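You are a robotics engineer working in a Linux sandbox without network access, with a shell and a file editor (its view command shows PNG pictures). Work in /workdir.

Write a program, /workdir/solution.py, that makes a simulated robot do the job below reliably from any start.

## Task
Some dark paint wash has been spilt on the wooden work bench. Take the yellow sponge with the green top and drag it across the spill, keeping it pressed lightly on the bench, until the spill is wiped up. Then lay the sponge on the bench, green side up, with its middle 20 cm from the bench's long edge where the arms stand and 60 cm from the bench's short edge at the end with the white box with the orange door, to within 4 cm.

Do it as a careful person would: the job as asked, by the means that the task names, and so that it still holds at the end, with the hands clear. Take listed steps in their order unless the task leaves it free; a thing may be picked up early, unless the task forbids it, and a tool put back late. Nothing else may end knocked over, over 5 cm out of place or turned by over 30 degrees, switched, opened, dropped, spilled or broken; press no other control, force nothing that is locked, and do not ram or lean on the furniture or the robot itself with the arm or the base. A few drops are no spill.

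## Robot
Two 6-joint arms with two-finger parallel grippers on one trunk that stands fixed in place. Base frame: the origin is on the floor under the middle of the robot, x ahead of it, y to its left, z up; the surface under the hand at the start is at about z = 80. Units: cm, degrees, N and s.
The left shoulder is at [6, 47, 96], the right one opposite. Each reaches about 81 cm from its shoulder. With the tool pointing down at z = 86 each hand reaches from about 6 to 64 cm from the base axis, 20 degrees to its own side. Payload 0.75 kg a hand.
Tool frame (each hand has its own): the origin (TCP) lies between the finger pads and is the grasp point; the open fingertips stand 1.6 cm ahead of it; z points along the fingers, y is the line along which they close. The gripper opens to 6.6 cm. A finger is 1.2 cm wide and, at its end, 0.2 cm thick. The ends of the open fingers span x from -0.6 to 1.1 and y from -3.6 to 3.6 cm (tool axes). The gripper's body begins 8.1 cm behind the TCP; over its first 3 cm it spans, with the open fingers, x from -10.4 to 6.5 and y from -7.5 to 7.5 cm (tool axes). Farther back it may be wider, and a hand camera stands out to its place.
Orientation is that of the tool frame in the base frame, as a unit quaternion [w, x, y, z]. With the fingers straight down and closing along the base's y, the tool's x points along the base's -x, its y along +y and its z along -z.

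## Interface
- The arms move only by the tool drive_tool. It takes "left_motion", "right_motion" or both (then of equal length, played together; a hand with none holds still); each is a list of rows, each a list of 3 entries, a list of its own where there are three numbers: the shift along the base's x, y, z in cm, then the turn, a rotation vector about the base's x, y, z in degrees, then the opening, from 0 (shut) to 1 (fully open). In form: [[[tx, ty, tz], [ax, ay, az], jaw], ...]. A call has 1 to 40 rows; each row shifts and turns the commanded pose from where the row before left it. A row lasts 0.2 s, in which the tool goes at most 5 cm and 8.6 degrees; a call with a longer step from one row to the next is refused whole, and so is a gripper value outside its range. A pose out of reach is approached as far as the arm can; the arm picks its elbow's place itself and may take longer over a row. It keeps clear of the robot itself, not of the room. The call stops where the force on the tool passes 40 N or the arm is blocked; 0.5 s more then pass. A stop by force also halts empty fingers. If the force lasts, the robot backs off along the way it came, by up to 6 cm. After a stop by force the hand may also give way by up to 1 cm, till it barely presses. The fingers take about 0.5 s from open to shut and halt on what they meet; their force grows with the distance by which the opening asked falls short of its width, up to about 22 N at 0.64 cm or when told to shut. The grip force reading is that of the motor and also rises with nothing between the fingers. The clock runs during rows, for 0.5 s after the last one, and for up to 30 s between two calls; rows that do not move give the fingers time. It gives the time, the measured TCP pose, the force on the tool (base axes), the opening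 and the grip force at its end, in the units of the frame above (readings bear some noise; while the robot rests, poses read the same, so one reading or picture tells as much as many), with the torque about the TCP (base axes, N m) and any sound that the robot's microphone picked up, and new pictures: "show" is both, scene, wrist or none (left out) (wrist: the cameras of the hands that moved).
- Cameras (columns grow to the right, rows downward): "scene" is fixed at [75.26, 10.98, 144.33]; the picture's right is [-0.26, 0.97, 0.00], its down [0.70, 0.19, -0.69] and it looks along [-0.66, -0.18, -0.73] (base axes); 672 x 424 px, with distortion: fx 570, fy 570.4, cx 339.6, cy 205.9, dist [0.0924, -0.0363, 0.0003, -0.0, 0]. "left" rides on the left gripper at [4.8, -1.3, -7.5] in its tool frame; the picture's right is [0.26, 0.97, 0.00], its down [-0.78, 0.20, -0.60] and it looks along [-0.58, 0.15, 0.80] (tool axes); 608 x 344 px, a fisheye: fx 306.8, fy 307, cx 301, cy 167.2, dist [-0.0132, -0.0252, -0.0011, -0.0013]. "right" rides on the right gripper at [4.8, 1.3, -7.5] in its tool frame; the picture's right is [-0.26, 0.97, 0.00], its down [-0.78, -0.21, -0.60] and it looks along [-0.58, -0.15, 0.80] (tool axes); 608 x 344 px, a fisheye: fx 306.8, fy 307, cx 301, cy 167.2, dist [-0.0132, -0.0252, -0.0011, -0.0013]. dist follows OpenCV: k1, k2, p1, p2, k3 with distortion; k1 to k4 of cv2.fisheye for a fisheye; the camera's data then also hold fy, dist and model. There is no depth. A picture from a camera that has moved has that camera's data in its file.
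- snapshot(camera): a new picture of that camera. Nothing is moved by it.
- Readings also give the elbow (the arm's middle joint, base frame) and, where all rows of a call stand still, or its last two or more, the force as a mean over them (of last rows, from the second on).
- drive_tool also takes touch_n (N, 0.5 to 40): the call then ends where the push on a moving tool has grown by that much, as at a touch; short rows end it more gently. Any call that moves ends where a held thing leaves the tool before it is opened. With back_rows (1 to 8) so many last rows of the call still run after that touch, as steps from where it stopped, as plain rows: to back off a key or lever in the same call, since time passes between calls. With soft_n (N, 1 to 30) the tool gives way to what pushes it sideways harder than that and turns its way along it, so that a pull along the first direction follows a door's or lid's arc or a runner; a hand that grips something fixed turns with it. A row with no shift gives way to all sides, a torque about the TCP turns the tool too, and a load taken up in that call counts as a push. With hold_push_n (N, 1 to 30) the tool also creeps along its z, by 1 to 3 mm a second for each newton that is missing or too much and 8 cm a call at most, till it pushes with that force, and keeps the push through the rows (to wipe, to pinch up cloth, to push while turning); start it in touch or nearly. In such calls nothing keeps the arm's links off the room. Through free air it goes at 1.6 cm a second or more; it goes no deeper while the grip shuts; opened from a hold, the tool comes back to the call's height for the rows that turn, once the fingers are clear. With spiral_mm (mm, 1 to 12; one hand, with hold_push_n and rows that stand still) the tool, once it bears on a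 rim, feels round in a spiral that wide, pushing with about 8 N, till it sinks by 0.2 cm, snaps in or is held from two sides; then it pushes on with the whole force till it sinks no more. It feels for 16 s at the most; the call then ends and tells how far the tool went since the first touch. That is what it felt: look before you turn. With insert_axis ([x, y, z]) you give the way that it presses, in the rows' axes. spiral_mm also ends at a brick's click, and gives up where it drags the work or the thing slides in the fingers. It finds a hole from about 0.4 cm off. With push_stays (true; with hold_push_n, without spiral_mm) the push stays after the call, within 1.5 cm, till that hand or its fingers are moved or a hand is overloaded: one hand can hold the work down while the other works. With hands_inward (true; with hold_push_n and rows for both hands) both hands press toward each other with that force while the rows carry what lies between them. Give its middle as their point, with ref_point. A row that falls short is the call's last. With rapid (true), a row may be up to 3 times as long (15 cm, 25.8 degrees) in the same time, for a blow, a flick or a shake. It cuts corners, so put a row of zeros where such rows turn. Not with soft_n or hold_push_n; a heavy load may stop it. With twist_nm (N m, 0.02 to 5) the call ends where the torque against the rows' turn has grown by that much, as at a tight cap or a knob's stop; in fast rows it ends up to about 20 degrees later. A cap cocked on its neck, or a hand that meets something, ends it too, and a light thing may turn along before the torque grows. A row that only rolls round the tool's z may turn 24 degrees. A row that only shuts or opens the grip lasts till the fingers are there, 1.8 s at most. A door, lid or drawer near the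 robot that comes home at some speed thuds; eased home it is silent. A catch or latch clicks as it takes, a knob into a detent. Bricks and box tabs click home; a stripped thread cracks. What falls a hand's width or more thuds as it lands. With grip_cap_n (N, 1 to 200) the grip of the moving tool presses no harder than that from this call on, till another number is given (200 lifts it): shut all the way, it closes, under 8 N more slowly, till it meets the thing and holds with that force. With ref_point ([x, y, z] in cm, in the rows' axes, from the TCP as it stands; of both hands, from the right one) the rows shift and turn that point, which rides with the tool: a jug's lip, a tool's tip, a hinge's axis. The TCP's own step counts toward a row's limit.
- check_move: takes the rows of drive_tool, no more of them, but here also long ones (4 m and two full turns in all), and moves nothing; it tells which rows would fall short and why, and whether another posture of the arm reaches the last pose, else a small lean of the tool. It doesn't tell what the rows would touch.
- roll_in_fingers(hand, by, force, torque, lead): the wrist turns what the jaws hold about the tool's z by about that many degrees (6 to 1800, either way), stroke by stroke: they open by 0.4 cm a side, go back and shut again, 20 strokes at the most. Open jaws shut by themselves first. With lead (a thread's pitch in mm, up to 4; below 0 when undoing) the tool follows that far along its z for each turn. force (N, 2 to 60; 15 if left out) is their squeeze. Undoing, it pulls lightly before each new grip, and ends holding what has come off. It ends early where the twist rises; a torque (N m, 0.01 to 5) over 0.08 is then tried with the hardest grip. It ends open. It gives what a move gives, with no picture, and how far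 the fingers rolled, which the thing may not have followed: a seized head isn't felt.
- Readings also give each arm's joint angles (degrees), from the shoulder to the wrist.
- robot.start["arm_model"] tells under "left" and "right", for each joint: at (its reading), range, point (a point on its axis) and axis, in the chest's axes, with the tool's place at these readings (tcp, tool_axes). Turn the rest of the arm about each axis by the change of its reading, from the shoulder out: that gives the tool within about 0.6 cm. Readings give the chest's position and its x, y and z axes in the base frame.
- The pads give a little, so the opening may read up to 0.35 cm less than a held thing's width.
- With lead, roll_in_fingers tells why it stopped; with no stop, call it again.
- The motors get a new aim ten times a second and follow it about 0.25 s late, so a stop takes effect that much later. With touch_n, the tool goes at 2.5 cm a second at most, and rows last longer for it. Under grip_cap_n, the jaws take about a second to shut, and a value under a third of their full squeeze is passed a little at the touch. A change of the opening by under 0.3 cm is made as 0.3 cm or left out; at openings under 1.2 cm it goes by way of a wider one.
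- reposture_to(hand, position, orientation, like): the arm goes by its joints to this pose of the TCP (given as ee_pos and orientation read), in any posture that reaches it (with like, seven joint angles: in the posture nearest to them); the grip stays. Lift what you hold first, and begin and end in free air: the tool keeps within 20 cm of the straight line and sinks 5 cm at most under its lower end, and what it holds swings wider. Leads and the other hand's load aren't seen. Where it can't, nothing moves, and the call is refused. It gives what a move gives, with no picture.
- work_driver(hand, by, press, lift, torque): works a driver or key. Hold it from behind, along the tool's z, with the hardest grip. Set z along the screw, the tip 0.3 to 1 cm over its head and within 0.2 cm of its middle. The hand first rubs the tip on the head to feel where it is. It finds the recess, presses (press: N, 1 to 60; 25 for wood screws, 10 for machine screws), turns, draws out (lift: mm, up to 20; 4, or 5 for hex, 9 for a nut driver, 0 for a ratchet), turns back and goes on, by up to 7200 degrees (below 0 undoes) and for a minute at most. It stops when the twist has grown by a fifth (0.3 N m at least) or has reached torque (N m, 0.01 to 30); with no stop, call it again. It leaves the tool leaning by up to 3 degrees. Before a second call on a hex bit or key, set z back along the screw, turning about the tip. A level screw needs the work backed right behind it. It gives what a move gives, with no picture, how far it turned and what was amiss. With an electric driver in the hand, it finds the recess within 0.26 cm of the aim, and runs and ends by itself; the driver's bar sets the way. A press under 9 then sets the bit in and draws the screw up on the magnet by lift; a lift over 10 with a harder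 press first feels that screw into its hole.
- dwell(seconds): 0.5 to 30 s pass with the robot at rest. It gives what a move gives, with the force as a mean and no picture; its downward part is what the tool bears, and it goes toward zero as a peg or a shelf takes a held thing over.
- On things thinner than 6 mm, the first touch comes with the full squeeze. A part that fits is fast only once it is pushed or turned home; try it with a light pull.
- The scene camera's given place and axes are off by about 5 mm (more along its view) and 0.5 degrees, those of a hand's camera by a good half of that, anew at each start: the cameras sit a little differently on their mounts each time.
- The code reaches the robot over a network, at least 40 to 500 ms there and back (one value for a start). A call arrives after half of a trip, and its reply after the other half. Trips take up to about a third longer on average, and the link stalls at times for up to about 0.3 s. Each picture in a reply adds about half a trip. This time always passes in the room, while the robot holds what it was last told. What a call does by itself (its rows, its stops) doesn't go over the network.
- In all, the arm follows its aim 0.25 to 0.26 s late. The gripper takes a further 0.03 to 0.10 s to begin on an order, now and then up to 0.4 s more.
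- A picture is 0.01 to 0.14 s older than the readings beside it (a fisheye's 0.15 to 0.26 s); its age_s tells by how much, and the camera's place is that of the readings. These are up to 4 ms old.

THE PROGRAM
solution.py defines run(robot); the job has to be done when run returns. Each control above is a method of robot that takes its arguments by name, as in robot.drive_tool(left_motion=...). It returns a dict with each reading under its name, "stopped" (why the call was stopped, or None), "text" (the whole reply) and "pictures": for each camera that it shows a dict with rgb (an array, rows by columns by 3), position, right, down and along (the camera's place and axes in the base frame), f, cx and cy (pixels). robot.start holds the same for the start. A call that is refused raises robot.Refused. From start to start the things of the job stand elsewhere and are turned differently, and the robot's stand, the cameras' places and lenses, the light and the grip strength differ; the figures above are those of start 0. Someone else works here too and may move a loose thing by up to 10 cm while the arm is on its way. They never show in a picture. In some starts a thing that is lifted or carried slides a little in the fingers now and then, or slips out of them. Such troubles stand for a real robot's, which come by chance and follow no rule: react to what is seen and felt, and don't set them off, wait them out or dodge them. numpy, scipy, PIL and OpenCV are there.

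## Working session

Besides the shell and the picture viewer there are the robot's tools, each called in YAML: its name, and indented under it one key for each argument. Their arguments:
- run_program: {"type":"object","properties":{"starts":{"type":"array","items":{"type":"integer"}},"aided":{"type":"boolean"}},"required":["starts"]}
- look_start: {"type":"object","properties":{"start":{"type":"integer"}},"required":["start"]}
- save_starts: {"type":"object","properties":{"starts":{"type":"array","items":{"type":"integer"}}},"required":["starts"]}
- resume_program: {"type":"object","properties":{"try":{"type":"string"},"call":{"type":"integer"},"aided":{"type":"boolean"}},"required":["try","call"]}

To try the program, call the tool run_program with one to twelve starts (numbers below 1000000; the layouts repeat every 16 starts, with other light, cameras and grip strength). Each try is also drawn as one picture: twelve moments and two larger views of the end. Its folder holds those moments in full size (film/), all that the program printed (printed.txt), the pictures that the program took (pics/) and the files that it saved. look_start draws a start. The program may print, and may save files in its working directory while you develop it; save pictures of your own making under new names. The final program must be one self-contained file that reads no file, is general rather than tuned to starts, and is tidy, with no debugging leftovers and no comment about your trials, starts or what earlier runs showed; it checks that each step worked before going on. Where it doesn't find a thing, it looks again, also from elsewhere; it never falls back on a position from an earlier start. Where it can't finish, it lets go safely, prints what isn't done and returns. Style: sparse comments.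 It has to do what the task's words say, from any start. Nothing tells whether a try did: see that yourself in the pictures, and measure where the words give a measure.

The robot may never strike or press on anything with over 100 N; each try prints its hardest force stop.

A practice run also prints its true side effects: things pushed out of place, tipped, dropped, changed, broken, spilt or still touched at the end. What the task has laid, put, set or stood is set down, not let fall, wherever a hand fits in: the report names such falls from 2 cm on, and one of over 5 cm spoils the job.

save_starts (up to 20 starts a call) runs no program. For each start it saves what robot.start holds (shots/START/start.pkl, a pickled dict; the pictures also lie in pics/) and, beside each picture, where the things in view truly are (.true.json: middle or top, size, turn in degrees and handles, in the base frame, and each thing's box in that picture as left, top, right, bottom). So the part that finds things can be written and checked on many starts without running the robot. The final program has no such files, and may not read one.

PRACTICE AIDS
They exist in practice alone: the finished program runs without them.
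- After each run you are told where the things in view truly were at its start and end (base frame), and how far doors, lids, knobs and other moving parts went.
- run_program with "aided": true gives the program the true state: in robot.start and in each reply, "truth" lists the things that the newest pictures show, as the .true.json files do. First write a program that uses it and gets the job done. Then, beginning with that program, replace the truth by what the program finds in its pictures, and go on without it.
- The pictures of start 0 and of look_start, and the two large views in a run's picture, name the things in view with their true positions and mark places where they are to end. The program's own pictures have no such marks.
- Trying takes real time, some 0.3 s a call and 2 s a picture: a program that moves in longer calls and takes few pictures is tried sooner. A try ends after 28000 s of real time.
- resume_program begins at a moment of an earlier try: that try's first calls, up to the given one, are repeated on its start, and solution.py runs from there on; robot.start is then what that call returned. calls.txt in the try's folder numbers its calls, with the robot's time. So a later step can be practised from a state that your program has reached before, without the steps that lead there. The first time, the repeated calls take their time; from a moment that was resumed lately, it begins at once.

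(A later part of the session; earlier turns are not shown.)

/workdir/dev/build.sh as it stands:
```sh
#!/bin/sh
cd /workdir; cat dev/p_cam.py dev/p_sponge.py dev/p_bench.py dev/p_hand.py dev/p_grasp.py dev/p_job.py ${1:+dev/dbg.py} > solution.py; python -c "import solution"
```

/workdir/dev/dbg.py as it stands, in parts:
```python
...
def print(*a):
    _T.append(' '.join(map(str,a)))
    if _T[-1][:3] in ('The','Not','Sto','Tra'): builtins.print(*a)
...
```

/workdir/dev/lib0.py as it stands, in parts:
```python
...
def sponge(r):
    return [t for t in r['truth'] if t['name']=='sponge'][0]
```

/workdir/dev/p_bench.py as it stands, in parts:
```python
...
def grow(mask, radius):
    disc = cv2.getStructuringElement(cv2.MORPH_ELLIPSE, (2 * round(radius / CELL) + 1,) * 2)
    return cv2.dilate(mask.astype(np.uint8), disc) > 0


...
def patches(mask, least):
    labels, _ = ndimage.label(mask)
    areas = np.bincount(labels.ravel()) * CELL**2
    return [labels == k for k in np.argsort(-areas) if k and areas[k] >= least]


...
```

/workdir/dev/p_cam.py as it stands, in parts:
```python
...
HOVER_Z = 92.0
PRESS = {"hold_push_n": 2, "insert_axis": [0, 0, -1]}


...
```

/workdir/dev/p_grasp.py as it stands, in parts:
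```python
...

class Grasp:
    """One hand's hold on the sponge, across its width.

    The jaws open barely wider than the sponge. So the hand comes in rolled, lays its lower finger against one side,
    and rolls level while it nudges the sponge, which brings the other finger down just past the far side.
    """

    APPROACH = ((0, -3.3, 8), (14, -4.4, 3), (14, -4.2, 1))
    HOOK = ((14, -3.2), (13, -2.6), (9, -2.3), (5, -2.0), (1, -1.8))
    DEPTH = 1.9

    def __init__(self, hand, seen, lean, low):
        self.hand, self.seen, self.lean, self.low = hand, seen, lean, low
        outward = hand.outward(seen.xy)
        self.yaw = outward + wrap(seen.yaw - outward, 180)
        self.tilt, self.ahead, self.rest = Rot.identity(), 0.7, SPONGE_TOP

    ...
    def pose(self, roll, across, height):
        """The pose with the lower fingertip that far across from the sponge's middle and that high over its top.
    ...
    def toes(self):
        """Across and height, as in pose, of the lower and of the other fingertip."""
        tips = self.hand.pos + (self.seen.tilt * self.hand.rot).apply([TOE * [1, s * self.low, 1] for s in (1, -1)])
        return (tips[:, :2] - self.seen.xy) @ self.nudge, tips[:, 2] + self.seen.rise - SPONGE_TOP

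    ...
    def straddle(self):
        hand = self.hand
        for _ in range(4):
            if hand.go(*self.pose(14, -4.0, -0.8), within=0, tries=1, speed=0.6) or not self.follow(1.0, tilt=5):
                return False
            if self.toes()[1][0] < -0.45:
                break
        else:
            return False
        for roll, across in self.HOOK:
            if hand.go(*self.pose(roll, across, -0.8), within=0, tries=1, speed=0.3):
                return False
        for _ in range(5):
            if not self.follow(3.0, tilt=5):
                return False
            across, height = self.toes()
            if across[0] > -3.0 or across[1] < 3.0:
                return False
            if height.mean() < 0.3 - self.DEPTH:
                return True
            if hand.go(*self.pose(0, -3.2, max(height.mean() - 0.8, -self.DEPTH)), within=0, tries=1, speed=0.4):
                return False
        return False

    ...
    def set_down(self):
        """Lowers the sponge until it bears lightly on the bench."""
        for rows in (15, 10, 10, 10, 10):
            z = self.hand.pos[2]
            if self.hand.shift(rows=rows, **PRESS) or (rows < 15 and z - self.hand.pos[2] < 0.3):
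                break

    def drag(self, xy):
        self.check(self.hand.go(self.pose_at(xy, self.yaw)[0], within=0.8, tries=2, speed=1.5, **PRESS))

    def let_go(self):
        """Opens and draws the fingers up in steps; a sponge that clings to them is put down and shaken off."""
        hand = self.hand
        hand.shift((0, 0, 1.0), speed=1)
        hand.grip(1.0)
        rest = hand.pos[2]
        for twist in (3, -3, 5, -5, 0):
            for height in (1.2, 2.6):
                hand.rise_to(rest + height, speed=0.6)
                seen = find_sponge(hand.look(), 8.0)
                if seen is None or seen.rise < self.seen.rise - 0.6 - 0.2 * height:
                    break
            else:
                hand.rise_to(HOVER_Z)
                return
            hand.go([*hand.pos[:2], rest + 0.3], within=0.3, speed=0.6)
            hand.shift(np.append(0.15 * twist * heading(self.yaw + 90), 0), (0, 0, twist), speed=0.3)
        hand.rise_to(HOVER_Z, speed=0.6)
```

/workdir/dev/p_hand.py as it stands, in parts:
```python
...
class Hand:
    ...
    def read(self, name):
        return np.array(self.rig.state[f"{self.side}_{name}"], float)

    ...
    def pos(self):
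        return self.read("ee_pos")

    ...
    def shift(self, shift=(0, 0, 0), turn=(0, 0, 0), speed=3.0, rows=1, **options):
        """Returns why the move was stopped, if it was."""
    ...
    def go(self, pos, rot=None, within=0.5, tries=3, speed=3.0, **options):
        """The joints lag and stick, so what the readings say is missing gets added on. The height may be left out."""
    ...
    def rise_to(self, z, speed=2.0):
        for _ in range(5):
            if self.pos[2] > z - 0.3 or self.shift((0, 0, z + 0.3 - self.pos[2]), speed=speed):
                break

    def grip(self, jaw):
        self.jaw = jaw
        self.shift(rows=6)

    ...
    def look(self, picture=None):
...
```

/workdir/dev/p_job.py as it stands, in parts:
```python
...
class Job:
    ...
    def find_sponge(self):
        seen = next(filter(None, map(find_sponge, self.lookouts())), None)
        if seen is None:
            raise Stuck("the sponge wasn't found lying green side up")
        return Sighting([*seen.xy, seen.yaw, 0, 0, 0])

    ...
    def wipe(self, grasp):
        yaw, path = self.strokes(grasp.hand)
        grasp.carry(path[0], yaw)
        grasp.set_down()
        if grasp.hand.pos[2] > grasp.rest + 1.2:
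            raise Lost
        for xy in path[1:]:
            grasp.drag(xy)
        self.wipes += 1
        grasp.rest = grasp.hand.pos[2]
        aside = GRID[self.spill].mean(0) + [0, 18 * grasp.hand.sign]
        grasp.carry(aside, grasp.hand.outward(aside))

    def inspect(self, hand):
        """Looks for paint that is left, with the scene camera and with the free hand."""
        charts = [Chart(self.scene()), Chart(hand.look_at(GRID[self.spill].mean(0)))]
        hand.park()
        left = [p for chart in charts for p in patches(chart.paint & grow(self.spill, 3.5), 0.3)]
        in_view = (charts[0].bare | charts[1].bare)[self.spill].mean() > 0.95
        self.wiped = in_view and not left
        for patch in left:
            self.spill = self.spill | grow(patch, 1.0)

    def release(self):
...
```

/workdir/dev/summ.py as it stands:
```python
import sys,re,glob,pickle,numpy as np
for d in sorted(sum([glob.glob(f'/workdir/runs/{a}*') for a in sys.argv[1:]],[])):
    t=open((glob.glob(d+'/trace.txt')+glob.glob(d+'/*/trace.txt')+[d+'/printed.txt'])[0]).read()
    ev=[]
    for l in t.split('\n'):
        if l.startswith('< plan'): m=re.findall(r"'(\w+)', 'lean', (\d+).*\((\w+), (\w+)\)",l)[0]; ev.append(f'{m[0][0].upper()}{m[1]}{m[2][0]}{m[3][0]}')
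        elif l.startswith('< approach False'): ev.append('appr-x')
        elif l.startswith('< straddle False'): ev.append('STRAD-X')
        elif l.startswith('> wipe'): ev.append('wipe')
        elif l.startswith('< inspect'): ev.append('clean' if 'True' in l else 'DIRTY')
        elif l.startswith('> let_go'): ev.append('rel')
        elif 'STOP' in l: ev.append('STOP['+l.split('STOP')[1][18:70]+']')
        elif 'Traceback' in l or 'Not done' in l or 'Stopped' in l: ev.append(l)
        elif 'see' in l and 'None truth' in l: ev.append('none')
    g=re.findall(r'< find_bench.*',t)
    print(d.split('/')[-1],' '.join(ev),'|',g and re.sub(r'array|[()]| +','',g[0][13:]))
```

View /workdir/dev/m.jpg

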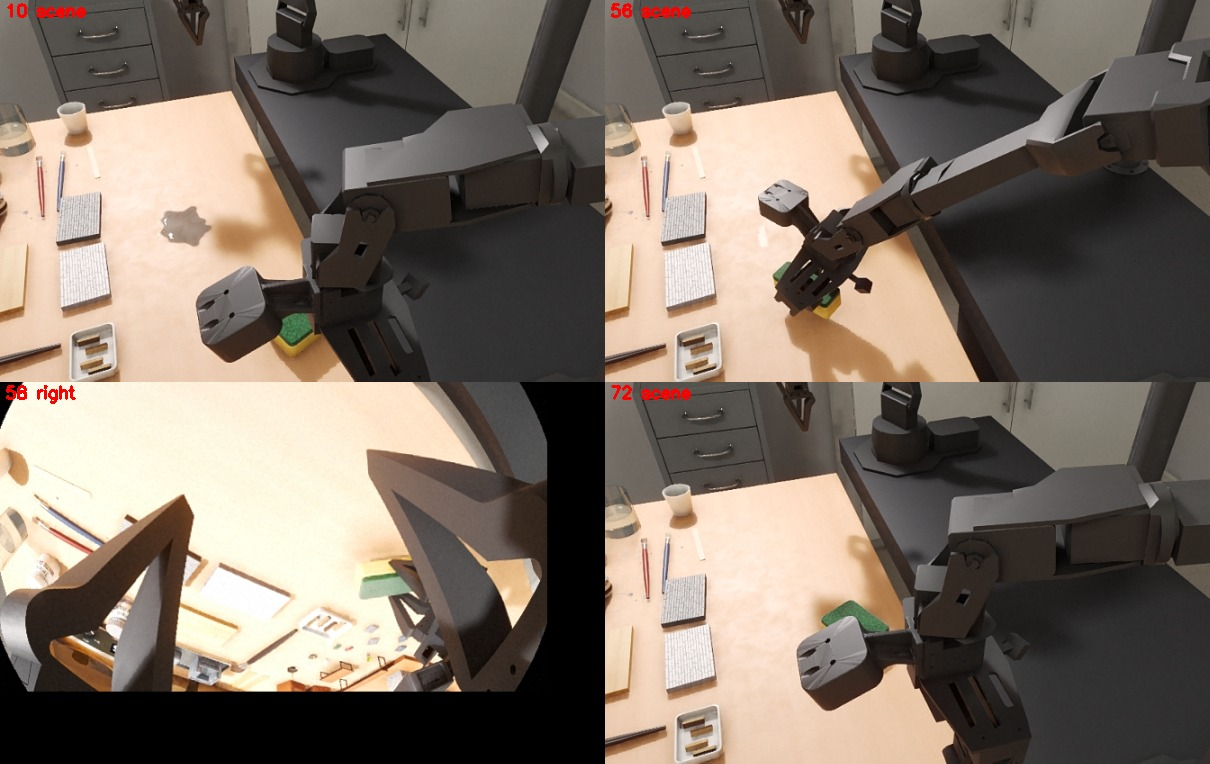

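```bash
cd /workdir; cat > dev/sd.py <<'EOF'
import sys,re,glob,numpy as np
for d in sorted(sum([glob.glob(f'/workdir/runs/{a}*') for a in sys.argv[1:]],[])):
    L=open((glob.glob(d+'/trace.txt')+[d+'/printed.txt'])[0]).read().split('\n')
    out=''; z=None; rise=0; mode=None; prevP=False; top=0
    for l in L:
        m=re.search(r'see hand \(\[.*?\], \S+, (\S+),',l)
        if m:
            rise=float(m.group(1))
            if mode=='lg': out+=f' rise{rise:+.1f}'; mode=None
        if l.startswith('< shut'): out+=f' || rest {z:.1f} rise{rise:+.1f}'; mode='h'
        if l.startswith('> let_go') and mode=='h': mode='lg'
        m=re.search(r'([lr])(P| ) d \[(.*?)\] p \[(.*?)\]',l)
        if m:
            dd=np.array(m.group(3).split(),float); p=np.array(m.group(4).split(),float)
            if mode=='h' and m.group(2)=='P':
                if not dd.any(): out+=(f' >{p[2]:.1f}' if prevP else f' | {z:.1f}>{p[2]:.1f}')
                elif np.linalg.norm(dd)>8: out+=f' s{p[2]:.1f}'
            if p[2]<90 or mode!='h': z=p[2]; prevP=m.group(2)=='P'
    print(d.split('/')[-1][4:],out)
EOF
python dev/sd.py 011 012 013
```

```text
start1  || rest 82.8 rise+0.3 | 85.9>83.2 >83.2 s83.0 s82.8 s82.7 s82.5 | 86.4>84.8 >83.3 >82.9 >82.9 rise-0.2
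start2  || rest 83.7 rise-0.3 | 85.9>83.3 >83.3 s82.8 s82.5 s82.0 s81.7 | 84.9>83.7 >82.2 >82.0 rise-0.2
start4  || rest 83.3 rise-0.1 | 85.3>84.8 >83.7 >83.7 s83.4 s83.2 s83.1 s82.9 | 85.0>83.1 >83.1 rise-0.3
start5  || rest 83.1 rise+0.2 | 85.5>83.7 >83.7 s83.5 s83.5 s83.3 s83.2 | 87.2>85.0 >83.3 >83.3 rise-0.3
start6  || rest 83.8 rise-0.6 | 84.8>84.0 >84.0 s83.8 s83.6 s83.4 s82.9 | 85.9>83.9 >83.4 >83.4 rise-0.2
start7  || rest 83.1 rise+0.0 | 84.4>83.7 >83.5 s83.1 s82.8 s82.5 s82.2 | 84.7>82.1 >82.1 rise-0.3
start8 
start9  || rest 83.1 rise-0.1 | 84.3>83.7 >83.7 s83.5 s83.4 s83.2 s83.1 | 86.7>84.4 >83.0 >83.0
start10  || rest 83.1 rise-0.1 | 84.2>83.4 >83.4 s82.9 s82.6 s82.1 s81.8 | 83.1>82.1 >82.1 rise-0.1
start11 
start12  || rest 83.5 rise-0.2 | 84.8>83.8 >83.8 s83.4 s83.3 s82.8 s82.7 | 84.0>82.7 >82.7 rise-0.1
start13 
start14  || rest 83.3 rise-0.3 | 84.7>84.0 >84.0 s83.8 s83.7 s82.9 s82.8 | 84.2>83.0 >83.0 rise-0.2
start15  || rest 82.8 rise+0.2 | 84.0>83.2 >83.2 s83.1 s82.8 s82.8 s82.4 | 83.6>82.5 >82.5 rise-0.2
start8  || rest 82.7 rise+0.4 | 83.9>83.1 >83.1 s82.8 s82.8 s82.4 s82.4 | 83.7>82.4 >82.3 rise-0.0
start9  || rest 83.0 rise-0.1 | 84.2>83.6 >83.6 s83.4 s83.3 s83.0 s82.9 | 84.3>82.7 >82.7 rise-0.4
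start11  || rest 83.0 rise+0.0 | 84.1>83.7 >83.7 s83.5 s83.3 s83.1 s82.8 | 84.1>83.5 >83.5 rise-0.2
start13  || rest 83.0 rise+0.1 | 84.7>83.1 >83.1 s82.9 s82.7 s82.5 s82.3 | 83.5>82.5 >82.5 rise+0.1
start16  || rest 83.4 rise-0.3 | 85.1>83.9 >83.9 s83.8 s83.6 s83.5 s83.4 | 84.3>84.2 >84.2 rise-0.4
start17  || rest 82.9 rise+0.2 | 84.1>83.2 >83.1 s82.8 s82.5 s82.0 s81.7 | 83.1>82.0 >82.0 rise-0.1
start18  || rest 83.7 rise-0.4 | 85.0>83.3 >83.3 s83.2 s82.9 s82.8 s82.4 | 83.9>82.7 >82.7 rise-0.1
start19  || rest 83.2 rise-0.1 | 84.4>84.2 >84.2 s84.0 s83.8 s83.7 s83.5 | 84.8>83.4 >83.4 rise-0.8
start20  || rest 83.1 rise+0.0 | 84.6>83.9 >83.4 >83.3 s83.0 s82.8 s82.4 s82.1 | 83.1>82.3 >82.3 rise-0.3
start21  || rest 82.9 rise+0.2 | 84.0>83.3 >83.3 s83.2 s83.0 s82.7 s82.6 | 83.9>82.6 >82.6 rise-0.3
start22  || rest 83.6 rise-0.6 | 84.6>83.3 >83.3 s83.1 s82.9 s82.7 s82.5 | 83.6>82.5 >82.4 rise-0.2
start23  || rest 83.0 rise+0.0 | 84.4>83.8 >83.4 >83.4 s83.2 s82.9 s82.6 s82.3 | 83.5>82.3 >82.2 rise-0.3
start24  || rest 83.0 rise+0.4 | 84.2>84.1 >84.1 >84.0 >84.0 rise-0.3
start25  || rest 83.2 rise+0.0 | 84.1>84.1 >84.1 s83.8 s83.6 s82.9 s82.6 | 83.8>82.5 >82.5 rise-0.6 || rest 83.0 rise+0.0 | 84.8>84.8 >84.7 >84.7 >84.7 rise-0.3 || rest 83.4 rise-0.2 | 85.3>83.8 >83.7 s83.0 s82.7 s82.1 s81.9 s81.9 s82.0 | 82.1>81.9 >81.9 rise-0.2
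```

```bash
cd /workdir; python - <<'EOF'
s=open('dev/p_grasp.py').read()
def rep(a,b):
    global s
    assert a in s,a
    s=s.replace(a,b)
rep("HOOK = ((14, -3.2), (13, -2.6), (9, -2.3), (5, -2.0), (1, -1.8))","HOOK = ((14, -3.2, -0.8), (13, -2.6, -0.9), (9, -2.3, -1.0), (5, -2.0, -1.1), (1, -1.8, -1.2))")
rep('''        for roll, across in self.HOOK:
            if hand.go(*self.pose(roll, across, -0.8), within=0, tries=1, speed=0.3):
                return False
''','''        for roll, across, height in self.HOOK:
            # Upward corrections would pile up in the sticking joints and then throw the finger over the sponge.
            height = min(height, self.toes()[1][0] + 0.15)
            if hand.go(*self.pose(roll, across, height), within=0, tries=1, speed=0.3):
                return False
''')
rep("if across[0] > -3.0 or across[1] < 3.0:","if across[0] > -3.0 or across[1] < 3.0 or height.mean() > -0.25:")
rep('''        """Lowers the sponge until it bears lightly on the bench."""
        for rows in (15, 10, 10, 10, 10):
            z = self.hand.pos[2]
            if self.hand.shift(rows=rows, **PRESS) or (rows < 15 and z - self.hand.pos[2] < 0.3):
                break
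''','''        """Lowers the sponge until it bears on the bench; if the joints stick above that, it pushes a little harder."""
        hand = self.hand
        for push in (3, 3, 5, 7, 7):
            z = hand.pos[2]
            if hand.shift(rows=10, **pressing(push)):
                break
            if z - hand.pos[2] < 0.3 and (hand.pos[2] < self.rest + 0.5 or push > 5):
                break
''')
rep("speed=1.5, **PRESS))","speed=1.5, **pressing(2)))")
a=s.index("    def let_go")
s=s[:a]+'''    def let_go(self):
        """Opens and draws the fingers up in steps; a sponge that clings to them is pressed flat and shaken off."""
        hand = self.hand
        for twist in (0, 0, 3, -3, 5):
            hand.shift([*(0.15 * twist * self.nudge), 1.0], (0, 0, twist), speed=1)
            hand.grip(1.0)
            rest = hand.pos[2]
            for height in (1.2, 2.6):
                hand.rise_to(rest + height, speed=0.6)
                seen = find_sponge(hand.look(), 8.0)
                if seen is None or seen.rise < self.seen.rise - 0.7 - 0.2 * height:
                    break
            else:
                break
            self.rest = rest - 1
            self.set_down()
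        hand.rise_to(HOVER_Z, speed=1)
'''
rep('''class Grasp:''','''def pressing(newtons):
    return {"hold_push_n": newtons, "insert_axis": [0, 0, -1]}


class Grasp:''')
open('dev/p_grasp.py','w').write(s)

s=open('dev/p_cam.py').read()
rep('PRESS = {"hold_push_n": 2, "insert_axis": [0, 0, -1]}\n','')
open('dev/p_cam.py','w').write(s)

s=open('dev/p_job.py').read()
rep("grasp.rest + 1.2:","grasp.rest + 2:")
rep('''        left = [p for chart in charts for p in patches(chart.paint & grow(self.spill, 3.5), 0.3)]
        in_view = (charts[0].bare | charts[1].bare)[self.spill].mean() > 0.95
        self.wiped = in_view and not left
        for patch in left:
            self.spill = self.spill | grow(patch, 1.0)
''','''        clean, left = zip(*(chart.remains(grow(self.spill, 3.5)) for chart in charts))
        self.wiped = np.any(clean, 0)[self.spill].mean() > 0.95 and not np.any(left)
        self.spill = self.spill | grow(np.any(left, 0), 1.0)
''')
open('dev/p_job.py','w').write(s)
s=open('dev/p_bench.py').read()
s+='''
    def remains(self, zone):
        """Where the wood is seen to be clean, and where paint is left. Patches that adjoin the robot tell neither."""
        left = np.zeros_like(zone)
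        for patch in patches(self.paint & zone, 0.3):
            if self.bare[grow(patch, 0.25)].all():
                left |= patch
        return self.bare & ~self.paint, left
'''
open('dev/p_bench.py','w').write(s)
EOF
sh dev/build.sh dbg; sed -n '/def let_go/,$p' dev/p_grasp.py
```

```text
    def let_go(self):
        """Opens and draws the fingers up in steps; a sponge that clings to them is pressed flat and shaken off."""
        hand = self.hand
        for twist in (0, 0, 3, -3, 5):
            hand.shift([*(0.15 * twist * self.nudge), 1.0], (0, 0, twist), speed=1)
            hand.grip(1.0)
            rest = hand.pos[2]
            for height in (1.2, 2.6):
                hand.rise_to(rest + height, speed=0.6)
                seen = find_sponge(hand.look(), 8.0)
                if seen is None or seen.rise < self.seen.rise - 0.7 - 0.2 * height:
                    break
            else:
                break
            self.rest = rest - 1
            self.set_down()
        hand.rise_to(HOVER_Z, speed=1)
```

```bash
cd /workdir; sed -i 's/seen.rise < self.seen.rise - 0.7 - 0.2 \* height/seen.rise < -0.7 - 0.3 * height/' dev/p_grasp.py; sh dev/build.sh dbg; cat >> dev/summ.py <<'EOF'
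EOF
```

```text
(no output)
```

run_program:
  starts: [24,25,26,27,28,29,30,31,32,33,34,35]
  aided: true

```text
start 24: the program ran to its end; ended at 97 s after 80 calls; force stops 0; side effects: none; picture: runs/015_start24/film.png
truly, at the start (base frame, cm): sponge middle [45.3, 21.7, 81.6], turned 99.0 degrees; bench front strip top [40.0, 70.0, 80.0], turned -90.0 degrees; miniature cushion middle [56.0, 27.5, 80.4], turned -86.0 degrees; miniature cushion middle [55.4, 37.4, 80.4], turned -122.0 degrees; miniature log middle [57.9, 21.0, 80.7], turned -90.0 degrees; miniature cushion middle [58.8, 31.6, 80.4], turned -55.0 degrees; miniature log middle [58.2, 17.9, 80.7], turned -90.0 degrees; miniature log middle [58.8, 19.8, 80.7], turned -90.0 degrees; log dish middle [58.5, 18.5, 80.7], turned -90.0 degrees; miniature log middle [59.1, 16.2, 80.7], turned -90.0 degrees; grey brick panel middle [60.0, -9.5, 80.5], turned -93.0 degrees; white brick panel middle [59.5, 4.0, 80.5], turned -88.0 degrees; miniature cushion middle [58.2, 40.8, 80.4], turned -78.0 degrees; miniature potted palm middle [63.0, 35.0, 81.1], turned -70.0 degrees; miniature book middle [63.0, 29.0, 80.2], turned -105.0 degrees; miniature book middle [63.0, 23.6, 80.2], turned -55.0 degrees
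truly, at the end (base frame, cm): sponge middle [46.8, 15.4, 81.6], turned 146.0 degrees; miniature cushion middle [55.4, 37.4, 80.4], turned -122.0 degrees; mixing cup middle [60.0, -39.0, 82.5], turned -90.0 degrees; miniature cushion middle [56.0, 27.5, 80.4], turned -86.0 degrees; stirring stick middle [57.5, -26.0, 80.1], turned -84.0 degrees; miniature cushion middle [58.2, 40.8, 80.4], turned -78.0 degrees; miniature cushion middle [58.8, 31.6, 80.4], turned -55.0 degrees; miniature potted palm middle [63.0, 35.0, 81.1], turned -70.0 degrees; log dish middle [58.5, 18.5, 80.7], turned -90.0 degrees; miniature book middle [63.0, 29.0, 80.2], turned -105.0 degrees; blue glue brush middle [63.1, -21.8, 80.4], turned -92.0 degrees; miniature log middle [59.1, 16.2, 80.7], turned -90.0 degrees; miniature console table middle [69.0, 40.0, 81.8], turned -88.0 degrees; red paint brush middle [66.4, -21.3, 80.4], turned -86.0 degrees; brush water jar middle [71.0, -35.0, 84.2], turned -90.0 degrees
truly, parts that move: miniature lamp switch slides from 0 (shut) to 4 (open) mm: 0 at the start, 0 to 0 on the way, 0 at the end
The spill is wiped up.
The sponge lies at its place.

start 25: the program ran to its end; ended at 175 s after 132 calls; force stops 1, the hardest at 40 N; side effects: none; picture: runs/015_start25/film.png
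truly, at the start (base frame, cm): sponge middle [26.7, 18.0, 81.6], turned -158.0 degrees; bench front strip top [35.0, 65.0, 80.0], turned -90.0 degrees; white brick panel middle [54.5, -1.0, 80.5], turned -88.0 degrees; grey brick panel middle [55.0, -14.5, 80.5], turned -93.0 degrees; miniature cushion middle [51.0, 22.5, 80.4], turned -86.0 degrees; miniature cushion middle [50.4, 32.4, 80.4], turned -122.0 degrees; miniature log middle [54.1, 11.2, 80.7], turned -90.0 degrees; miniature log middle [53.2, 12.9, 80.7], turned -90.0 degrees; miniature cushion middle [53.8, 26.6, 80.4], turned -55.0 degrees; miniature log middle [52.9, 16.0, 80.7], turned -90.0 degrees; log dish middle [53.5, 13.5, 80.7], turned -90.0 degrees; stirring stick middle [52.5, -31.0, 80.1], turned -84.0 degrees; miniature log middle [53.8, 14.8, 80.7], turned -90.0 degrees; blue glue brush middle [58.1, -26.8, 80.4], turned -92.0 degrees; miniature cushion middle [53.2, 35.8, 80.4], turned -78.0 degrees; miniature potted palm middle [58.0, 30.0, 81.1], turned -70.0 degrees
truly, at the end (base frame, cm): sponge middle [41.7, 9.1, 81.6], turned 57.0 degrees; miniature cushion middle [50.4, 32.4, 80.4], turned -122.0 degrees; miniature cushion middle [53.2, 35.8, 80.4], turned -78.0 degrees; stirring stick middle [52.5, -31.0, 80.1], turned -84.0 degrees; mixing cup middle [55.0, -44.0, 82.5], turned -90.0 degrees; miniature cushion middle [51.0, 22.5, 80.4], turned -86.0 degrees; miniature cushion middle [53.8, 26.6, 80.4], turned -55.0 degrees; miniature potted palm middle [58.0, 30.0, 81.1], turned -70.0 degrees; blue glue brush middle [58.1, -26.8, 80.4], turned -92.0 degrees; miniature log middle [52.9, 16.0, 80.7], turned -90.0 degrees; miniature book middle [58.0, 24.0, 80.2], turned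 -105.0 degrees; miniature console table middle [64.0, 35.0, 81.8], turned -88.0 degrees; miniature log middle [53.8, 14.8, 80.7], turned -90.0 degrees; miniature book middle [58.6, 21.3, 80.2], turned -80.0 degrees; log dish middle [53.5, 13.5, 80.7], turned -90.0 degrees; miniature log middle [53.2, 12.9, 80.7], turned -90.0 degrees
The spill is wiped up.
The sponge lies at its place.

start 26: the program ran to its end; ended at 105 s after 80 calls; force stops 0; side effects: none; picture: runs/015_start26/film.png
truly, at the start (base frame, cm): sponge middle [28.7, 5.8, 81.6], turned 12.0 degrees; bench front strip top [35.0, 60.0, 80.0], turned -90.0 degrees; grey brick panel middle [55.0, -19.5, 80.5], turned -93.0 degrees; white brick panel middle [54.5, -6.0, 80.5], turned -88.0 degrees; stirring stick middle [52.5, -36.0, 80.1], turned -84.0 degrees; blue glue brush middle [58.1, -31.8, 80.4], turned -92.0 degrees; miniature log middle [54.1, 6.2, 80.7], turned -90.0 degrees; miniature cushion middle [51.0, 17.5, 80.4], turned -86.0 degrees; miniature log middle [53.2, 7.9, 80.7], turned -90.0 degrees; red paint brush middle [61.4, -31.3, 80.4], turned -86.0 degrees; miniature log middle [52.9, 11.0, 80.7], turned -90.0 degrees; log dish middle [53.5, 8.5, 80.7], turned -90.0 degrees; grey paint pot lid middle [69.5, -20.0, 85.3], turned -90.0 degrees; plywood floor panel middle [66.5, -9.0, 80.4], turned -89.0 degrees; miniature log middle [53.8, 9.8, 80.7], turned -90.0 degrees; miniature cushion middle [50.4, 27.4, 80.4], turned -122.0 degrees
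truly, at the end (base frame, cm): sponge middle [43.2, 5.4, 81.6], turned 54.0 degrees; miniature cushion middle [50.4, 27.4, 80.4], turned -122.0 degrees; stirring stick middle [52.5, -36.0, 80.1], turned -84.0 degrees; miniature cushion middle [53.2, 30.8, 80.4], turned -78.0 degrees; mixing cup middle [55.0, -49.0, 82.5], turned -90.0 degrees; miniature cushion middle [53.8, 21.6, 80.4], turned -55.0 degrees; miniature cushion middle [51.0, 17.5, 80.4], turned -86.0 degrees; blue glue brush middle [58.1, -31.8, 80.4], turned -92.0 degrees; miniature potted palm middle [58.0, 25.0, 81.1], turned -70.0 degrees; grey brick panel middle [55.0, -19.5, 80.5], turned -93.0 degrees; red paint brush middle [61.4, -31.3, 80.4], turned -86.0 degrees; miniature console table middle [64.0, 30.0, 81.8], turned -88.0 degrees; miniature book middle [58.0, 19.0, 80.2], turned -105.0 degrees; miniature log middle [52.9, 11.0, 80.7], turned -90.0 degrees; brush water jar middle [66.0, -45.0, 84.2], turned -90.0 degrees; miniature book middle [58.6, 16.3, 80.2], turned -80.0 degrees
The spill is wiped up.
The sponge lies at its place.

start 27: the program ran to its end; ended at 441 s after 310 calls; force stops 0; side effects: none; picture: runs/015_start27/film.png
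truly, at the start (base frame, cm): sponge middle [29.4, 13.6, 81.6], turned -8.0 degrees; bench front strip top [35.0, 65.0, 80.0], turned -90.0 degrees; miniature cushion middle [51.0, 22.5, 80.4], turned -86.0 degrees; miniature cushion middle [50.4, 32.4, 80.4], turned -122.0 degrees; miniature log middle [52.9, 16.0, 80.7], turned -90.0 degrees; miniature cushion middle [53.8, 26.6, 80.4], turned -55.0 degrees; miniature log middle [53.8, 14.8, 80.7], turned -90.0 degrees; miniature log middle [53.2, 12.9, 80.7], turned -90.0 degrees; log dish middle [53.5, 13.5, 80.7], turned -90.0 degrees; miniature cushion middle [53.2, 35.8, 80.4], turned -78.0 degrees; miniature potted palm middle [58.0, 30.0, 81.1], turned -70.0 degrees; miniature book middle [58.0, 24.0, 80.2], turned -105.0 degrees; miniature book middle [58.0, 18.6, 80.2], turned -55.0 degrees; miniature book middle [58.6, 21.3, 80.2], turned -80.0 degrees; white brick panel middle [54.5, -1.0, 80.5], turned -88.0 degrees; grey brick panel middle [55.0, -14.5, 80.5], turned -93.0 degrees
truly, at the end (base frame, cm): sponge middle [40.8, 9.4, 81.6], turned -124.0 degrees; miniature cushion middle [50.4, 32.4, 80.4], turned -122.0 degrees; miniature cushion middle [53.2, 35.8, 80.4], turned -78.0 degrees; stirring stick middle [52.5, -31.0, 80.1], turned -84.0 degrees; mixing cup middle [55.0, -44.0, 82.5], turned -90.0 degrees; miniature cushion middle [51.0, 22.5, 80.4], turned -86.0 degrees; miniature cushion middle [53.8, 26.6, 80.4], turned -55.0 degrees; miniature potted palm middle [58.0, 30.0, 81.1], turned -70.0 degrees; blue glue brush middle [58.1, -26.8, 80.4], turned -92.0 degrees; miniature log middle [52.9, 16.0, 80.7], turned -90.0 degrees; miniature book middle [58.0, 24.0, 80.2], turned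 -105.0 degrees; miniature console table middle [64.0, 35.0, 81.8], turned -88.0 degrees; miniature log middle [53.8, 14.8, 80.7], turned -90.0 degrees; miniature book middle [58.6, 21.3, 80.2], turned -80.0 degrees; log dish middle [53.5, 13.5, 80.7], turned -90.0 degrees; miniature log middle [53.2, 12.9, 80.7], turned -90.0 degrees
The spill is wiped up.
The sponge lies at its place.

start 28: the program ran to its end; ended at 106 s after 87 calls; force stops 0; side effects: none; picture: runs/015_start28/film.png
truly, at the start (base frame, cm): sponge middle [41.0, 13.0, 81.6], turned -26.0 degrees; bench front strip top [35.0, 65.0, 80.0], turned -90.0 degrees; grey brick panel middle [55.0, -14.5, 80.5], turned -93.0 degrees; white brick panel middle [54.5, -1.0, 80.5], turned -88.0 degrees; miniature cushion middle [51.0, 22.5, 80.4], turned -86.0 degrees; miniature log middle [52.9, 16.0, 80.7], turned -90.0 degrees; miniature log middle [53.2, 12.9, 80.7], turned -90.0 degrees; miniature log middle [53.8, 14.8, 80.7], turned -90.0 degrees; log dish middle [53.5, 13.5, 80.7], turned -90.0 degrees; stirring stick middle [52.5, -31.0, 80.1], turned -84.0 degrees; miniature log middle [54.1, 11.2, 80.7], turned -90.0 degrees; blue glue brush middle [58.1, -26.8, 80.4], turned -92.0 degrees; miniature cushion middle [53.8, 26.6, 80.4], turned -55.0 degrees; miniature cushion middle [50.4, 32.4, 80.4], turned -122.0 degrees; miniature book middle [58.0, 18.6, 80.2], turned -55.0 degrees; red paint brush middle [61.4, -26.3, 80.4], turned -86.0 degrees
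truly, at the end (base frame, cm): sponge middle [42.8, 5.7, 81.6], turned -50.0 degrees; bench front strip top [35.0, 65.0, 80.0], turned -90.0 degrees; miniature cushion middle [50.4, 32.4, 80.4], turned -122.0 degrees; stirring stick middle [52.5, -31.0, 80.1], turned -84.0 degrees; mixing cup middle [55.0, -44.0, 82.5], turned -90.0 degrees; miniature cushion middle [53.2, 35.8, 80.4], turned -78.0 degrees; miniature cushion middle [51.0, 22.5, 80.4], turned -86.0 degrees; miniature cushion middle [53.8, 26.6, 80.4], turned -55.0 degrees; blue glue brush middle [58.1, -26.8, 80.4], turned -92.0 degrees; miniature potted palm middle [58.0, 30.0, 81.1], turned -70.0 degrees; miniature log middle [52.9, 16.0, 80.7], turned -90.0 degrees; miniature book middle [58.0, 24.0, 80.2], turned -105.0 degrees; red paint brush middle [61.4, -26.3, 80.4], turned -86.0 degrees; grey brick panel middle [55.0, -14.5, 80.5], turned -93.0 degrees; miniature console table middle [64.0, 35.0, 81.8], turned -88.0 degrees; miniature log middle [53.8, 14.8, 80.7], turned -90.0 degrees
The spill is wiped up.
The sponge lies at its place.

start 29: the program ran to its end; ended at 98 s after 87 calls; force stops 0; side effects: none; picture: runs/015_start29/film.png
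truly, at the start (base frame, cm): sponge middle [36.6, 12.4, 81.6], turned -44.0 degrees; bench front strip top [35.0, 65.0, 80.0], turned -90.0 degrees; white brick panel middle [54.5, -1.0, 80.5], turned -88.0 degrees; grey brick panel middle [55.0, -14.5, 80.5], turned -93.0 degrees; miniature log middle [54.1, 11.2, 80.7], turned -90.0 degrees; miniature log middle [53.2, 12.9, 80.7], turned -90.0 degrees; miniature cushion middle [51.0, 22.5, 80.4], turned -86.0 degrees; miniature log middle [52.9, 16.0, 80.7], turned -90.0 degrees; log dish middle [53.5, 13.5, 80.7], turned -90.0 degrees; miniature log middle [53.8, 14.8, 80.7], turned -90.0 degrees; stirring stick middle [52.5, -31.0, 80.1], turned -84.0 degrees; blue glue brush middle [58.1, -26.8, 80.4], turned -92.0 degrees; miniature cushion middle [53.8, 26.6, 80.4], turned -55.0 degrees; miniature cushion middle [50.4, 32.4, 80.4], turned -122.0 degrees; plywood floor panel middle [66.5, -4.0, 80.4], turned -89.0 degrees; red paint brush middle [61.4, -26.3, 80.4], turned -86.0 degrees
truly, at the end (base frame, cm): sponge middle [39.4, 8.6, 81.6], turned -52.0 degrees; miniature cushion middle [50.4, 32.4, 80.4], turned -122.0 degrees; stirring stick middle [52.5, -31.0, 80.1], turned -84.0 degrees; miniature cushion middle [53.2, 35.8, 80.4], turned -78.0 degrees; mixing cup middle [55.0, -44.0, 82.5], turned -90.0 degrees; miniature cushion middle [51.0, 22.5, 80.4], turned -86.0 degrees; miniature cushion middle [53.8, 26.6, 80.4], turned -55.0 degrees; blue glue brush middle [58.1, -26.8, 80.4], turned -92.0 degrees; miniature log middle [52.9, 16.0, 80.7], turned -90.0 degrees; miniature book middle [58.0, 24.0, 80.2], turned -105.0 degrees; miniature console table middle [64.0, 35.0, 81.8], turned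 -88.0 degrees; miniature log middle [53.8, 14.8, 80.7], turned -90.0 degrees; red paint brush middle [61.4, -26.3, 80.4], turned -86.0 degrees; miniature book middle [58.6, 21.3, 80.2], turned -80.0 degrees; grey brick panel middle [55.0, -14.5, 80.5], turned -93.0 degrees; log dish middle [53.5, 13.5, 80.7], turned -90.0 degrees
The spill is wiped up.
The sponge lies at its place.

start 30: the program ran to its end; ended at 104 s after 85 calls; force stops 0; side effects: none; picture: runs/015_start30/film.png
truly, at the start (base frame, cm): sponge middle [44.0, 10.3, 81.6], turned -164.0 degrees; bench front strip top [35.0, 65.0, 80.0], turned -90.0 degrees; miniature cushion middle [51.0, 22.5, 80.4], turned -86.0 degrees; miniature log middle [52.9, 16.0, 80.7], turned -90.0 degrees; grey brick panel middle [55.0, -14.5, 80.5], turned -93.0 degrees; miniature log middle [53.2, 12.9, 80.7], turned -90.0 degrees; miniature log middle [53.8, 14.8, 80.7], turned -90.0 degrees; log dish middle [53.5, 13.5, 80.7], turned -90.0 degrees; miniature log middle [54.1, 11.2, 80.7], turned -90.0 degrees; miniature cushion middle [50.4, 32.4, 80.4], turned -122.0 degrees; miniature cushion middle [53.8, 26.6, 80.4], turned -55.0 degrees; white brick panel middle [54.5, -1.0, 80.5], turned -88.0 degrees; stirring stick middle [52.5, -31.0, 80.1], turned -84.0 degrees; miniature book middle [58.0, 18.6, 80.2], turned -55.0 degrees; miniature book middle [58.0, 24.0, 80.2], turned -105.0 degrees; miniature book middle [58.6, 21.3, 80.2], turned -80.0 degrees
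truly, at the end (base frame, cm): sponge middle [41.9, 10.2, 81.6], turned 136.0 degrees; bench front strip top [35.0, 65.0, 80.0], turned -90.0 degrees; miniature cushion middle [50.4, 32.4, 80.4], turned -122.0 degrees; stirring stick middle [52.5, -31.0, 80.1], turned -84.0 degrees; miniature cushion middle [53.2, 35.8, 80.4], turned -78.0 degrees; mixing cup middle [55.0, -44.0, 82.5], turned -90.0 degrees; miniature cushion middle [51.0, 22.5, 80.4], turned -86.0 degrees; miniature cushion middle [53.8, 26.6, 80.4], turned -55.0 degrees; miniature potted palm middle [58.0, 30.0, 81.1], turned -70.0 degrees; blue glue brush middle [58.1, -26.8, 80.4], turned -92.0 degrees; miniature log middle [52.9, 16.0, 80.7], turned -90.0 degrees; miniature book middle [58.0, 24.0, 80.2], turned -105.0 degrees; miniature console table middle [64.0, 35.0, 81.8], turned -88.0 degrees; red paint brush middle [61.4, -26.3, 80.4], turned -86.0 degrees; miniature log middle [53.8, 14.8, 80.7], turned -90.0 degrees; grey brick panel middle [55.0, -14.5, 80.5], turned -93.0 degrees
The spill is wiped up.
The sponge lies at its place.

start 31: the program ran to its end; ended at 125 s after 77 calls; force stops 0; side effects: none; picture: runs/015_start31/film.png
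truly, at the start (base frame, cm): sponge middle [34.5, 11.6, 81.6], turned -10.0 degrees; bench front strip top [35.0, 65.0, 80.0], turned -90.0 degrees; miniature cushion middle [51.0, 22.5, 80.4], turned -86.0 degrees; miniature log middle [52.9, 16.0, 80.7], turned -90.0 degrees; miniature cushion middle [50.4, 32.4, 80.4], turned -122.0 degrees; miniature cushion middle [53.8, 26.6, 80.4], turned -55.0 degrees; miniature log middle [53.8, 14.8, 80.7], turned -90.0 degrees; miniature log middle [53.2, 12.9, 80.7], turned -90.0 degrees; grey brick panel middle [55.0, -14.5, 80.5], turned -93.0 degrees; log dish middle [53.5, 13.5, 80.7], turned -90.0 degrees; white brick panel middle [54.5, -1.0, 80.5], turned -88.0 degrees; miniature log middle [54.1, 11.2, 80.7], turned -90.0 degrees; miniature book middle [58.0, 24.0, 80.2], turned -105.0 degrees; miniature cushion middle [53.2, 35.8, 80.4], turned -78.0 degrees; miniature book middle [58.0, 18.6, 80.2], turned -55.0 degrees; miniature potted palm middle [58.0, 30.0, 81.1], turned -70.0 degrees
truly, at the end (base frame, cm): sponge middle [39.8, 7.4, 81.6], turned -51.0 degrees; stirring stick middle [52.5, -31.0, 80.1], turned -84.0 degrees; mixing cup middle [55.0, -44.0, 82.5], turned -90.0 degrees; miniature cushion middle [51.0, 22.5, 80.4], turned -86.0 degrees; miniature cushion middle [53.8, 26.6, 80.4], turned -55.0 degrees; blue glue brush middle [58.1, -26.8, 80.4], turned -92.0 degrees; miniature book middle [58.0, 24.0, 80.2], turned -105.0 degrees; miniature log middle [52.9, 16.0, 80.7], turned -90.0 degrees; red paint brush middle [61.4, -26.3, 80.4], turned -86.0 degrees; grey brick panel middle [55.0, -14.5, 80.5], turned -93.0 degrees; miniature log middle [53.8, 14.8, 80.7], turned -90.0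 degrees; miniature book middle [58.6, 21.3, 80.2], turned -80.0 degrees; log dish middle [53.5, 13.5, 80.7], turned -90.0 degrees; brush water jar middle [66.0, -40.0, 84.2], turned -90.0 degrees; miniature log middle [53.2, 12.9, 80.7], turned -90.0 degrees; miniature book middle [58.0, 18.6, 80.2], turned -55.0 degrees
The spill is wiped up.
The sponge lies at its place.

start 32: the program ran to its end; ended at 164 s after 138 calls; force stops 0; side effects: none; picture: runs/015_start32/film.png
truly, at the start (base frame, cm): sponge middle [39.5, 5.1, 81.6], turned 42.0 degrees; bench front strip top [35.0, 60.0, 80.0], turned -90.0 degrees; miniature cushion middle [51.0, 17.5, 80.4], turned -86.0 degrees; miniature log middle [52.9, 11.0, 80.7], turned -90.0 degrees; miniature cushion middle [50.4, 27.4, 80.4], turned -122.0 degrees; miniature log middle [53.8, 9.8, 80.7], turned -90.0 degrees; miniature log middle [53.2, 7.9, 80.7], turned -90.0 degrees; miniature cushion middle [53.8, 21.6, 80.4], turned -55.0 degrees; log dish middle [53.5, 8.5, 80.7], turned -90.0 degrees; miniature log middle [54.1, 6.2, 80.7], turned -90.0 degrees; miniature cushion middle [53.2, 30.8, 80.4], turned -78.0 degrees; miniature book middle [58.0, 13.6, 80.2], turned -55.0 degrees; miniature book middle [58.0, 19.0, 80.2], turned -105.0 degrees; miniature potted palm middle [58.0, 25.0, 81.1], turned -70.0 degrees; miniature book middle [58.6, 16.3, 80.2], turned -80.0 degrees; white brick panel middle [54.5, -6.0, 80.5], turned -88.0 degrees
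truly, at the end (base frame, cm): sponge middle [41.0, 6.3, 81.6], turned 55.0 degrees; miniature cushion middle [50.4, 27.4, 80.4], turned -122.0 degrees; miniature cushion middle [53.2, 30.8, 80.4], turned -78.0 degrees; stirring stick middle [52.5, -36.0, 80.1], turned -84.0 degrees; mixing cup middle [55.0, -49.0, 82.5], turned -90.0 degrees; miniature cushion middle [53.8, 21.6, 80.4], turned -55.0 degrees; miniature cushion middle [51.0, 17.5, 80.4], turned -86.0 degrees; blue glue brush middle [58.1, -31.8, 80.4], turned -92.0 degrees; miniature potted palm middle [58.0, 25.0, 81.1], turned -70.0 degrees; grey brick panel middle [55.0, -19.5, 80.5], turned -93.0 degrees; red paint brush middle [61.4, -31.3, 80.4], turned -86.0 degrees; miniature console table middle [64.0, 30.0, 81.8], turned -88.0 degrees; miniature book middle [58.0, 19.0, 80.2], turned -105.0 degrees; miniature log middle [52.9, 11.0, 80.7], turned -90.0 degrees; miniature book middle [58.6, 16.3, 80.2], turned -80.0 degrees; brush water jar middle [66.0, -45.0, 84.2], turned -90.0 degrees
The spill is wiped up.
The sponge lies at its place.

start 33: the program ran to its end; ended at 109 s after 77 calls; force stops 0; side effects: none; picture: runs/015_start33/film.png
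truly, at the start (base frame, cm): sponge middle [44.0, 13.4, 81.6], turned -113.0 degrees; bench front strip top [35.0, 70.0, 80.0], turned -90.0 degrees; miniature cushion middle [50.4, 37.4, 80.4], turned -122.0 degrees; miniature cushion middle [51.0, 27.5, 80.4], turned -86.0 degrees; miniature cushion middle [53.8, 31.6, 80.4], turned -55.0 degrees; miniature cushion middle [53.2, 40.8, 80.4], turned -78.0 degrees; grey brick panel middle [55.0, -9.5, 80.5], turned -93.0 degrees; miniature potted palm middle [58.0, 35.0, 81.1], turned -70.0 degrees; miniature log middle [52.9, 21.0, 80.7], turned -90.0 degrees; miniature book middle [58.0, 29.0, 80.2], turned -105.0 degrees; white brick panel middle [54.5, 4.0, 80.5], turned -88.0 degrees; miniature log middle [53.8, 19.8, 80.7], turned -90.0 degrees; miniature book middle [58.6, 26.3, 80.2], turned -80.0 degrees; miniature console table middle [64.0, 40.0, 81.8], turned -88.0 degrees; log dish middle [53.5, 18.5, 80.7], turned -90.0 degrees; miniature log middle [53.2, 17.9, 80.7], turned -90.0 degrees
truly, at the end (base frame, cm): sponge middle [41.5, 15.5, 81.6], turned -35.0 degrees; miniature cushion middle [50.4, 37.4, 80.4], turned -122.0 degrees; mixing cup middle [55.0, -39.0, 82.5], turned -90.0 degrees; miniature cushion middle [51.0, 27.5, 80.4], turned -86.0 degrees; miniature cushion middle [53.8, 31.6, 80.4], turned -55.0 degrees; stirring stick middle [52.5, -26.0, 80.1], turned -84.0 degrees; miniature potted palm middle [58.0, 35.0, 81.1], turned -70.0 degrees; miniature log middle [52.9, 21.0, 80.7], turned -90.0 degrees; miniature book middle [58.0, 29.0, 80.2], turned -105.0 degrees; miniature log middle [53.8, 19.8, 80.7], turned -90.0 degrees; log dish middle [53.5, 18.5, 80.7], turned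 -90.0 degrees; miniature log middle [53.2, 17.9, 80.7], turned -90.0 degrees; blue glue brush middle [58.1, -21.8, 80.4], turned -92.0 degrees; miniature log middle [54.1, 16.2, 80.7], turned -90.0 degrees; miniature console table middle [64.0, 40.0, 81.8], turned -88.0 degrees; brush water jar middle [66.0, -35.0, 84.2], turned -90.0 degrees
The spill is wiped up.
The sponge lies at its place.

start 34: the program ran to its end; ended at 96 s after 73 calls; force stops 0; side effects: none; picture: runs/015_start34/film.png
truly, at the start (base frame, cm): sponge middle [41.4, 17.6, 81.6], turned -86.0 degrees; bench front strip top [35.0, 70.0, 80.0], turned -90.0 degrees; miniature cushion middle [51.0, 27.5, 80.4], turned -86.0 degrees; miniature log middle [52.9, 21.0, 80.7], turned -90.0 degrees; miniature cushion middle [50.4, 37.4, 80.4], turned -122.0 degrees; miniature log middle [53.8, 19.8, 80.7], turned -90.0 degrees; miniature log middle [53.2, 17.9, 80.7], turned -90.0 degrees; miniature cushion middle [53.8, 31.6, 80.4], turned -55.0 degrees; log dish middle [53.5, 18.5, 80.7], turned -90.0 degrees; miniature log middle [54.1, 16.2, 80.7], turned -90.0 degrees; white brick panel middle [54.5, 4.0, 80.5], turned -88.0 degrees; grey brick panel middle [55.0, -9.5, 80.5], turned -93.0 degrees; miniature cushion middle [53.2, 40.8, 80.4], turned -78.0 degrees; miniature book middle [58.0, 23.6, 80.2], turned -55.0 degrees; miniature book middle [58.0, 29.0, 80.2], turned -105.0 degrees; miniature potted palm middle [58.0, 35.0, 81.1], turned -70.0 degrees
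truly, at the end (base frame, cm): sponge middle [40.9, 15.7, 81.6], turned -42.0 degrees; miniature cushion middle [50.4, 37.4, 80.4], turned -122.0 degrees; mixing cup middle [55.0, -39.0, 82.5], turned -90.0 degrees; miniature cushion middle [53.2, 40.8, 80.4], turned -78.0 degrees; miniature cushion middle [51.0, 27.5, 80.4], turned -86.0 degrees; miniature cushion middle [53.8, 31.6, 80.4], turned -55.0 degrees; stirring stick middle [52.5, -26.0, 80.1], turned -84.0 degrees; miniature potted palm middle [58.0, 35.0, 81.1], turned -70.0 degrees; miniature log middle [52.9, 21.0, 80.7], turned -90.0 degrees; miniature book middle [58.0, 29.0, 80.2], turned -105.0 degrees; miniature log middle [53.8, 19.8, 80.7], turned -90.0 degrees; log dish middle [53.5, 18.5, 80.7], turned -90.0 degrees; miniature log middle [53.2, 17.9, 80.7], turned -90.0 degrees; miniature book middle [58.6, 26.3, 80.2], turned -80.0 degrees; blue glue brush middle [58.1, -21.8, 80.4], turned -92.0 degrees; miniature log middle [54.1, 16.2, 80.7], turned -90.0 degrees
The spill is wiped up.
The sponge lies at its place.

start 35: the program ran to its end; ended at 110 s after 82 calls; force stops 0; side effects: none; picture: runs/015_start35/film.png
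truly, at the start (base frame, cm): sponge middle [37.5, 16.8, 81.6], turned -11.0 degrees; bench front strip top [35.0, 65.0, 80.0], turned -90.0 degrees; miniature cushion middle [51.0, 22.5, 80.4], turned -86.0 degrees; miniature log middle [52.9, 16.0, 80.7], turned -90.0 degrees; miniature cushion middle [50.4, 32.4, 80.4], turned -122.0 degrees; miniature cushion middle [53.8, 26.6, 80.4], turned -55.0 degrees; miniature log middle [53.8, 14.8, 80.7], turned -90.0 degrees; miniature log middle [53.2, 12.9, 80.7], turned -90.0 degrees; log dish middle [53.5, 13.5, 80.7], turned -90.0 degrees; white brick panel middle [54.5, -1.0, 80.5], turned -88.0 degrees; grey brick panel middle [55.0, -14.5, 80.5], turned -93.0 degrees; miniature book middle [58.0, 24.0, 80.2], turned -105.0 degrees; miniature book middle [58.0, 18.6, 80.2], turned -55.0 degrees; miniature cushion middle [53.2, 35.8, 80.4], turned -78.0 degrees; miniature potted palm middle [58.0, 30.0, 81.1], turned -70.0 degrees; miniature book middle [58.6, 21.3, 80.2], turned -80.0 degrees
truly, at the end (base frame, cm): sponge middle [41.0, 9.0, 81.6], turned -50.0 degrees; miniature cushion middle [50.4, 32.4, 80.4], turned -122.0 degrees; stirring stick middle [52.5, -31.0, 80.1], turned -84.0 degrees; miniature cushion middle [53.2, 35.8, 80.4], turned -78.0 degrees; mixing cup middle [55.0, -44.0, 82.5], turned -90.0 degrees; miniature cushion middle [51.0, 22.5, 80.4], turned -86.0 degrees; miniature cushion middle [53.8, 26.6, 80.4], turned -55.0 degrees; miniature potted palm middle [58.0, 30.0, 81.1], turned -70.0 degrees; blue glue brush middle [58.1, -26.8, 80.4], turned -92.0 degrees; miniature book middle [58.0, 24.0, 80.2], turned -105.0 degrees; miniature log middle [52.9, 16.0, 80.7], turned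 -90.0 degrees; red paint brush middle [61.4, -26.3, 80.4], turned -86.0 degrees; miniature log middle [53.8, 14.8, 80.7], turned -90.0 degrees; grey brick panel middle [55.0, -14.5, 80.5], turned -93.0 degrees; miniature book middle [58.6, 21.3, 80.2], turned -80.0 degrees; log dish middle [53.5, 13.5, 80.7], turned -90.0 degrees
The spill is wiped up.
The sponge lies at its place.
```

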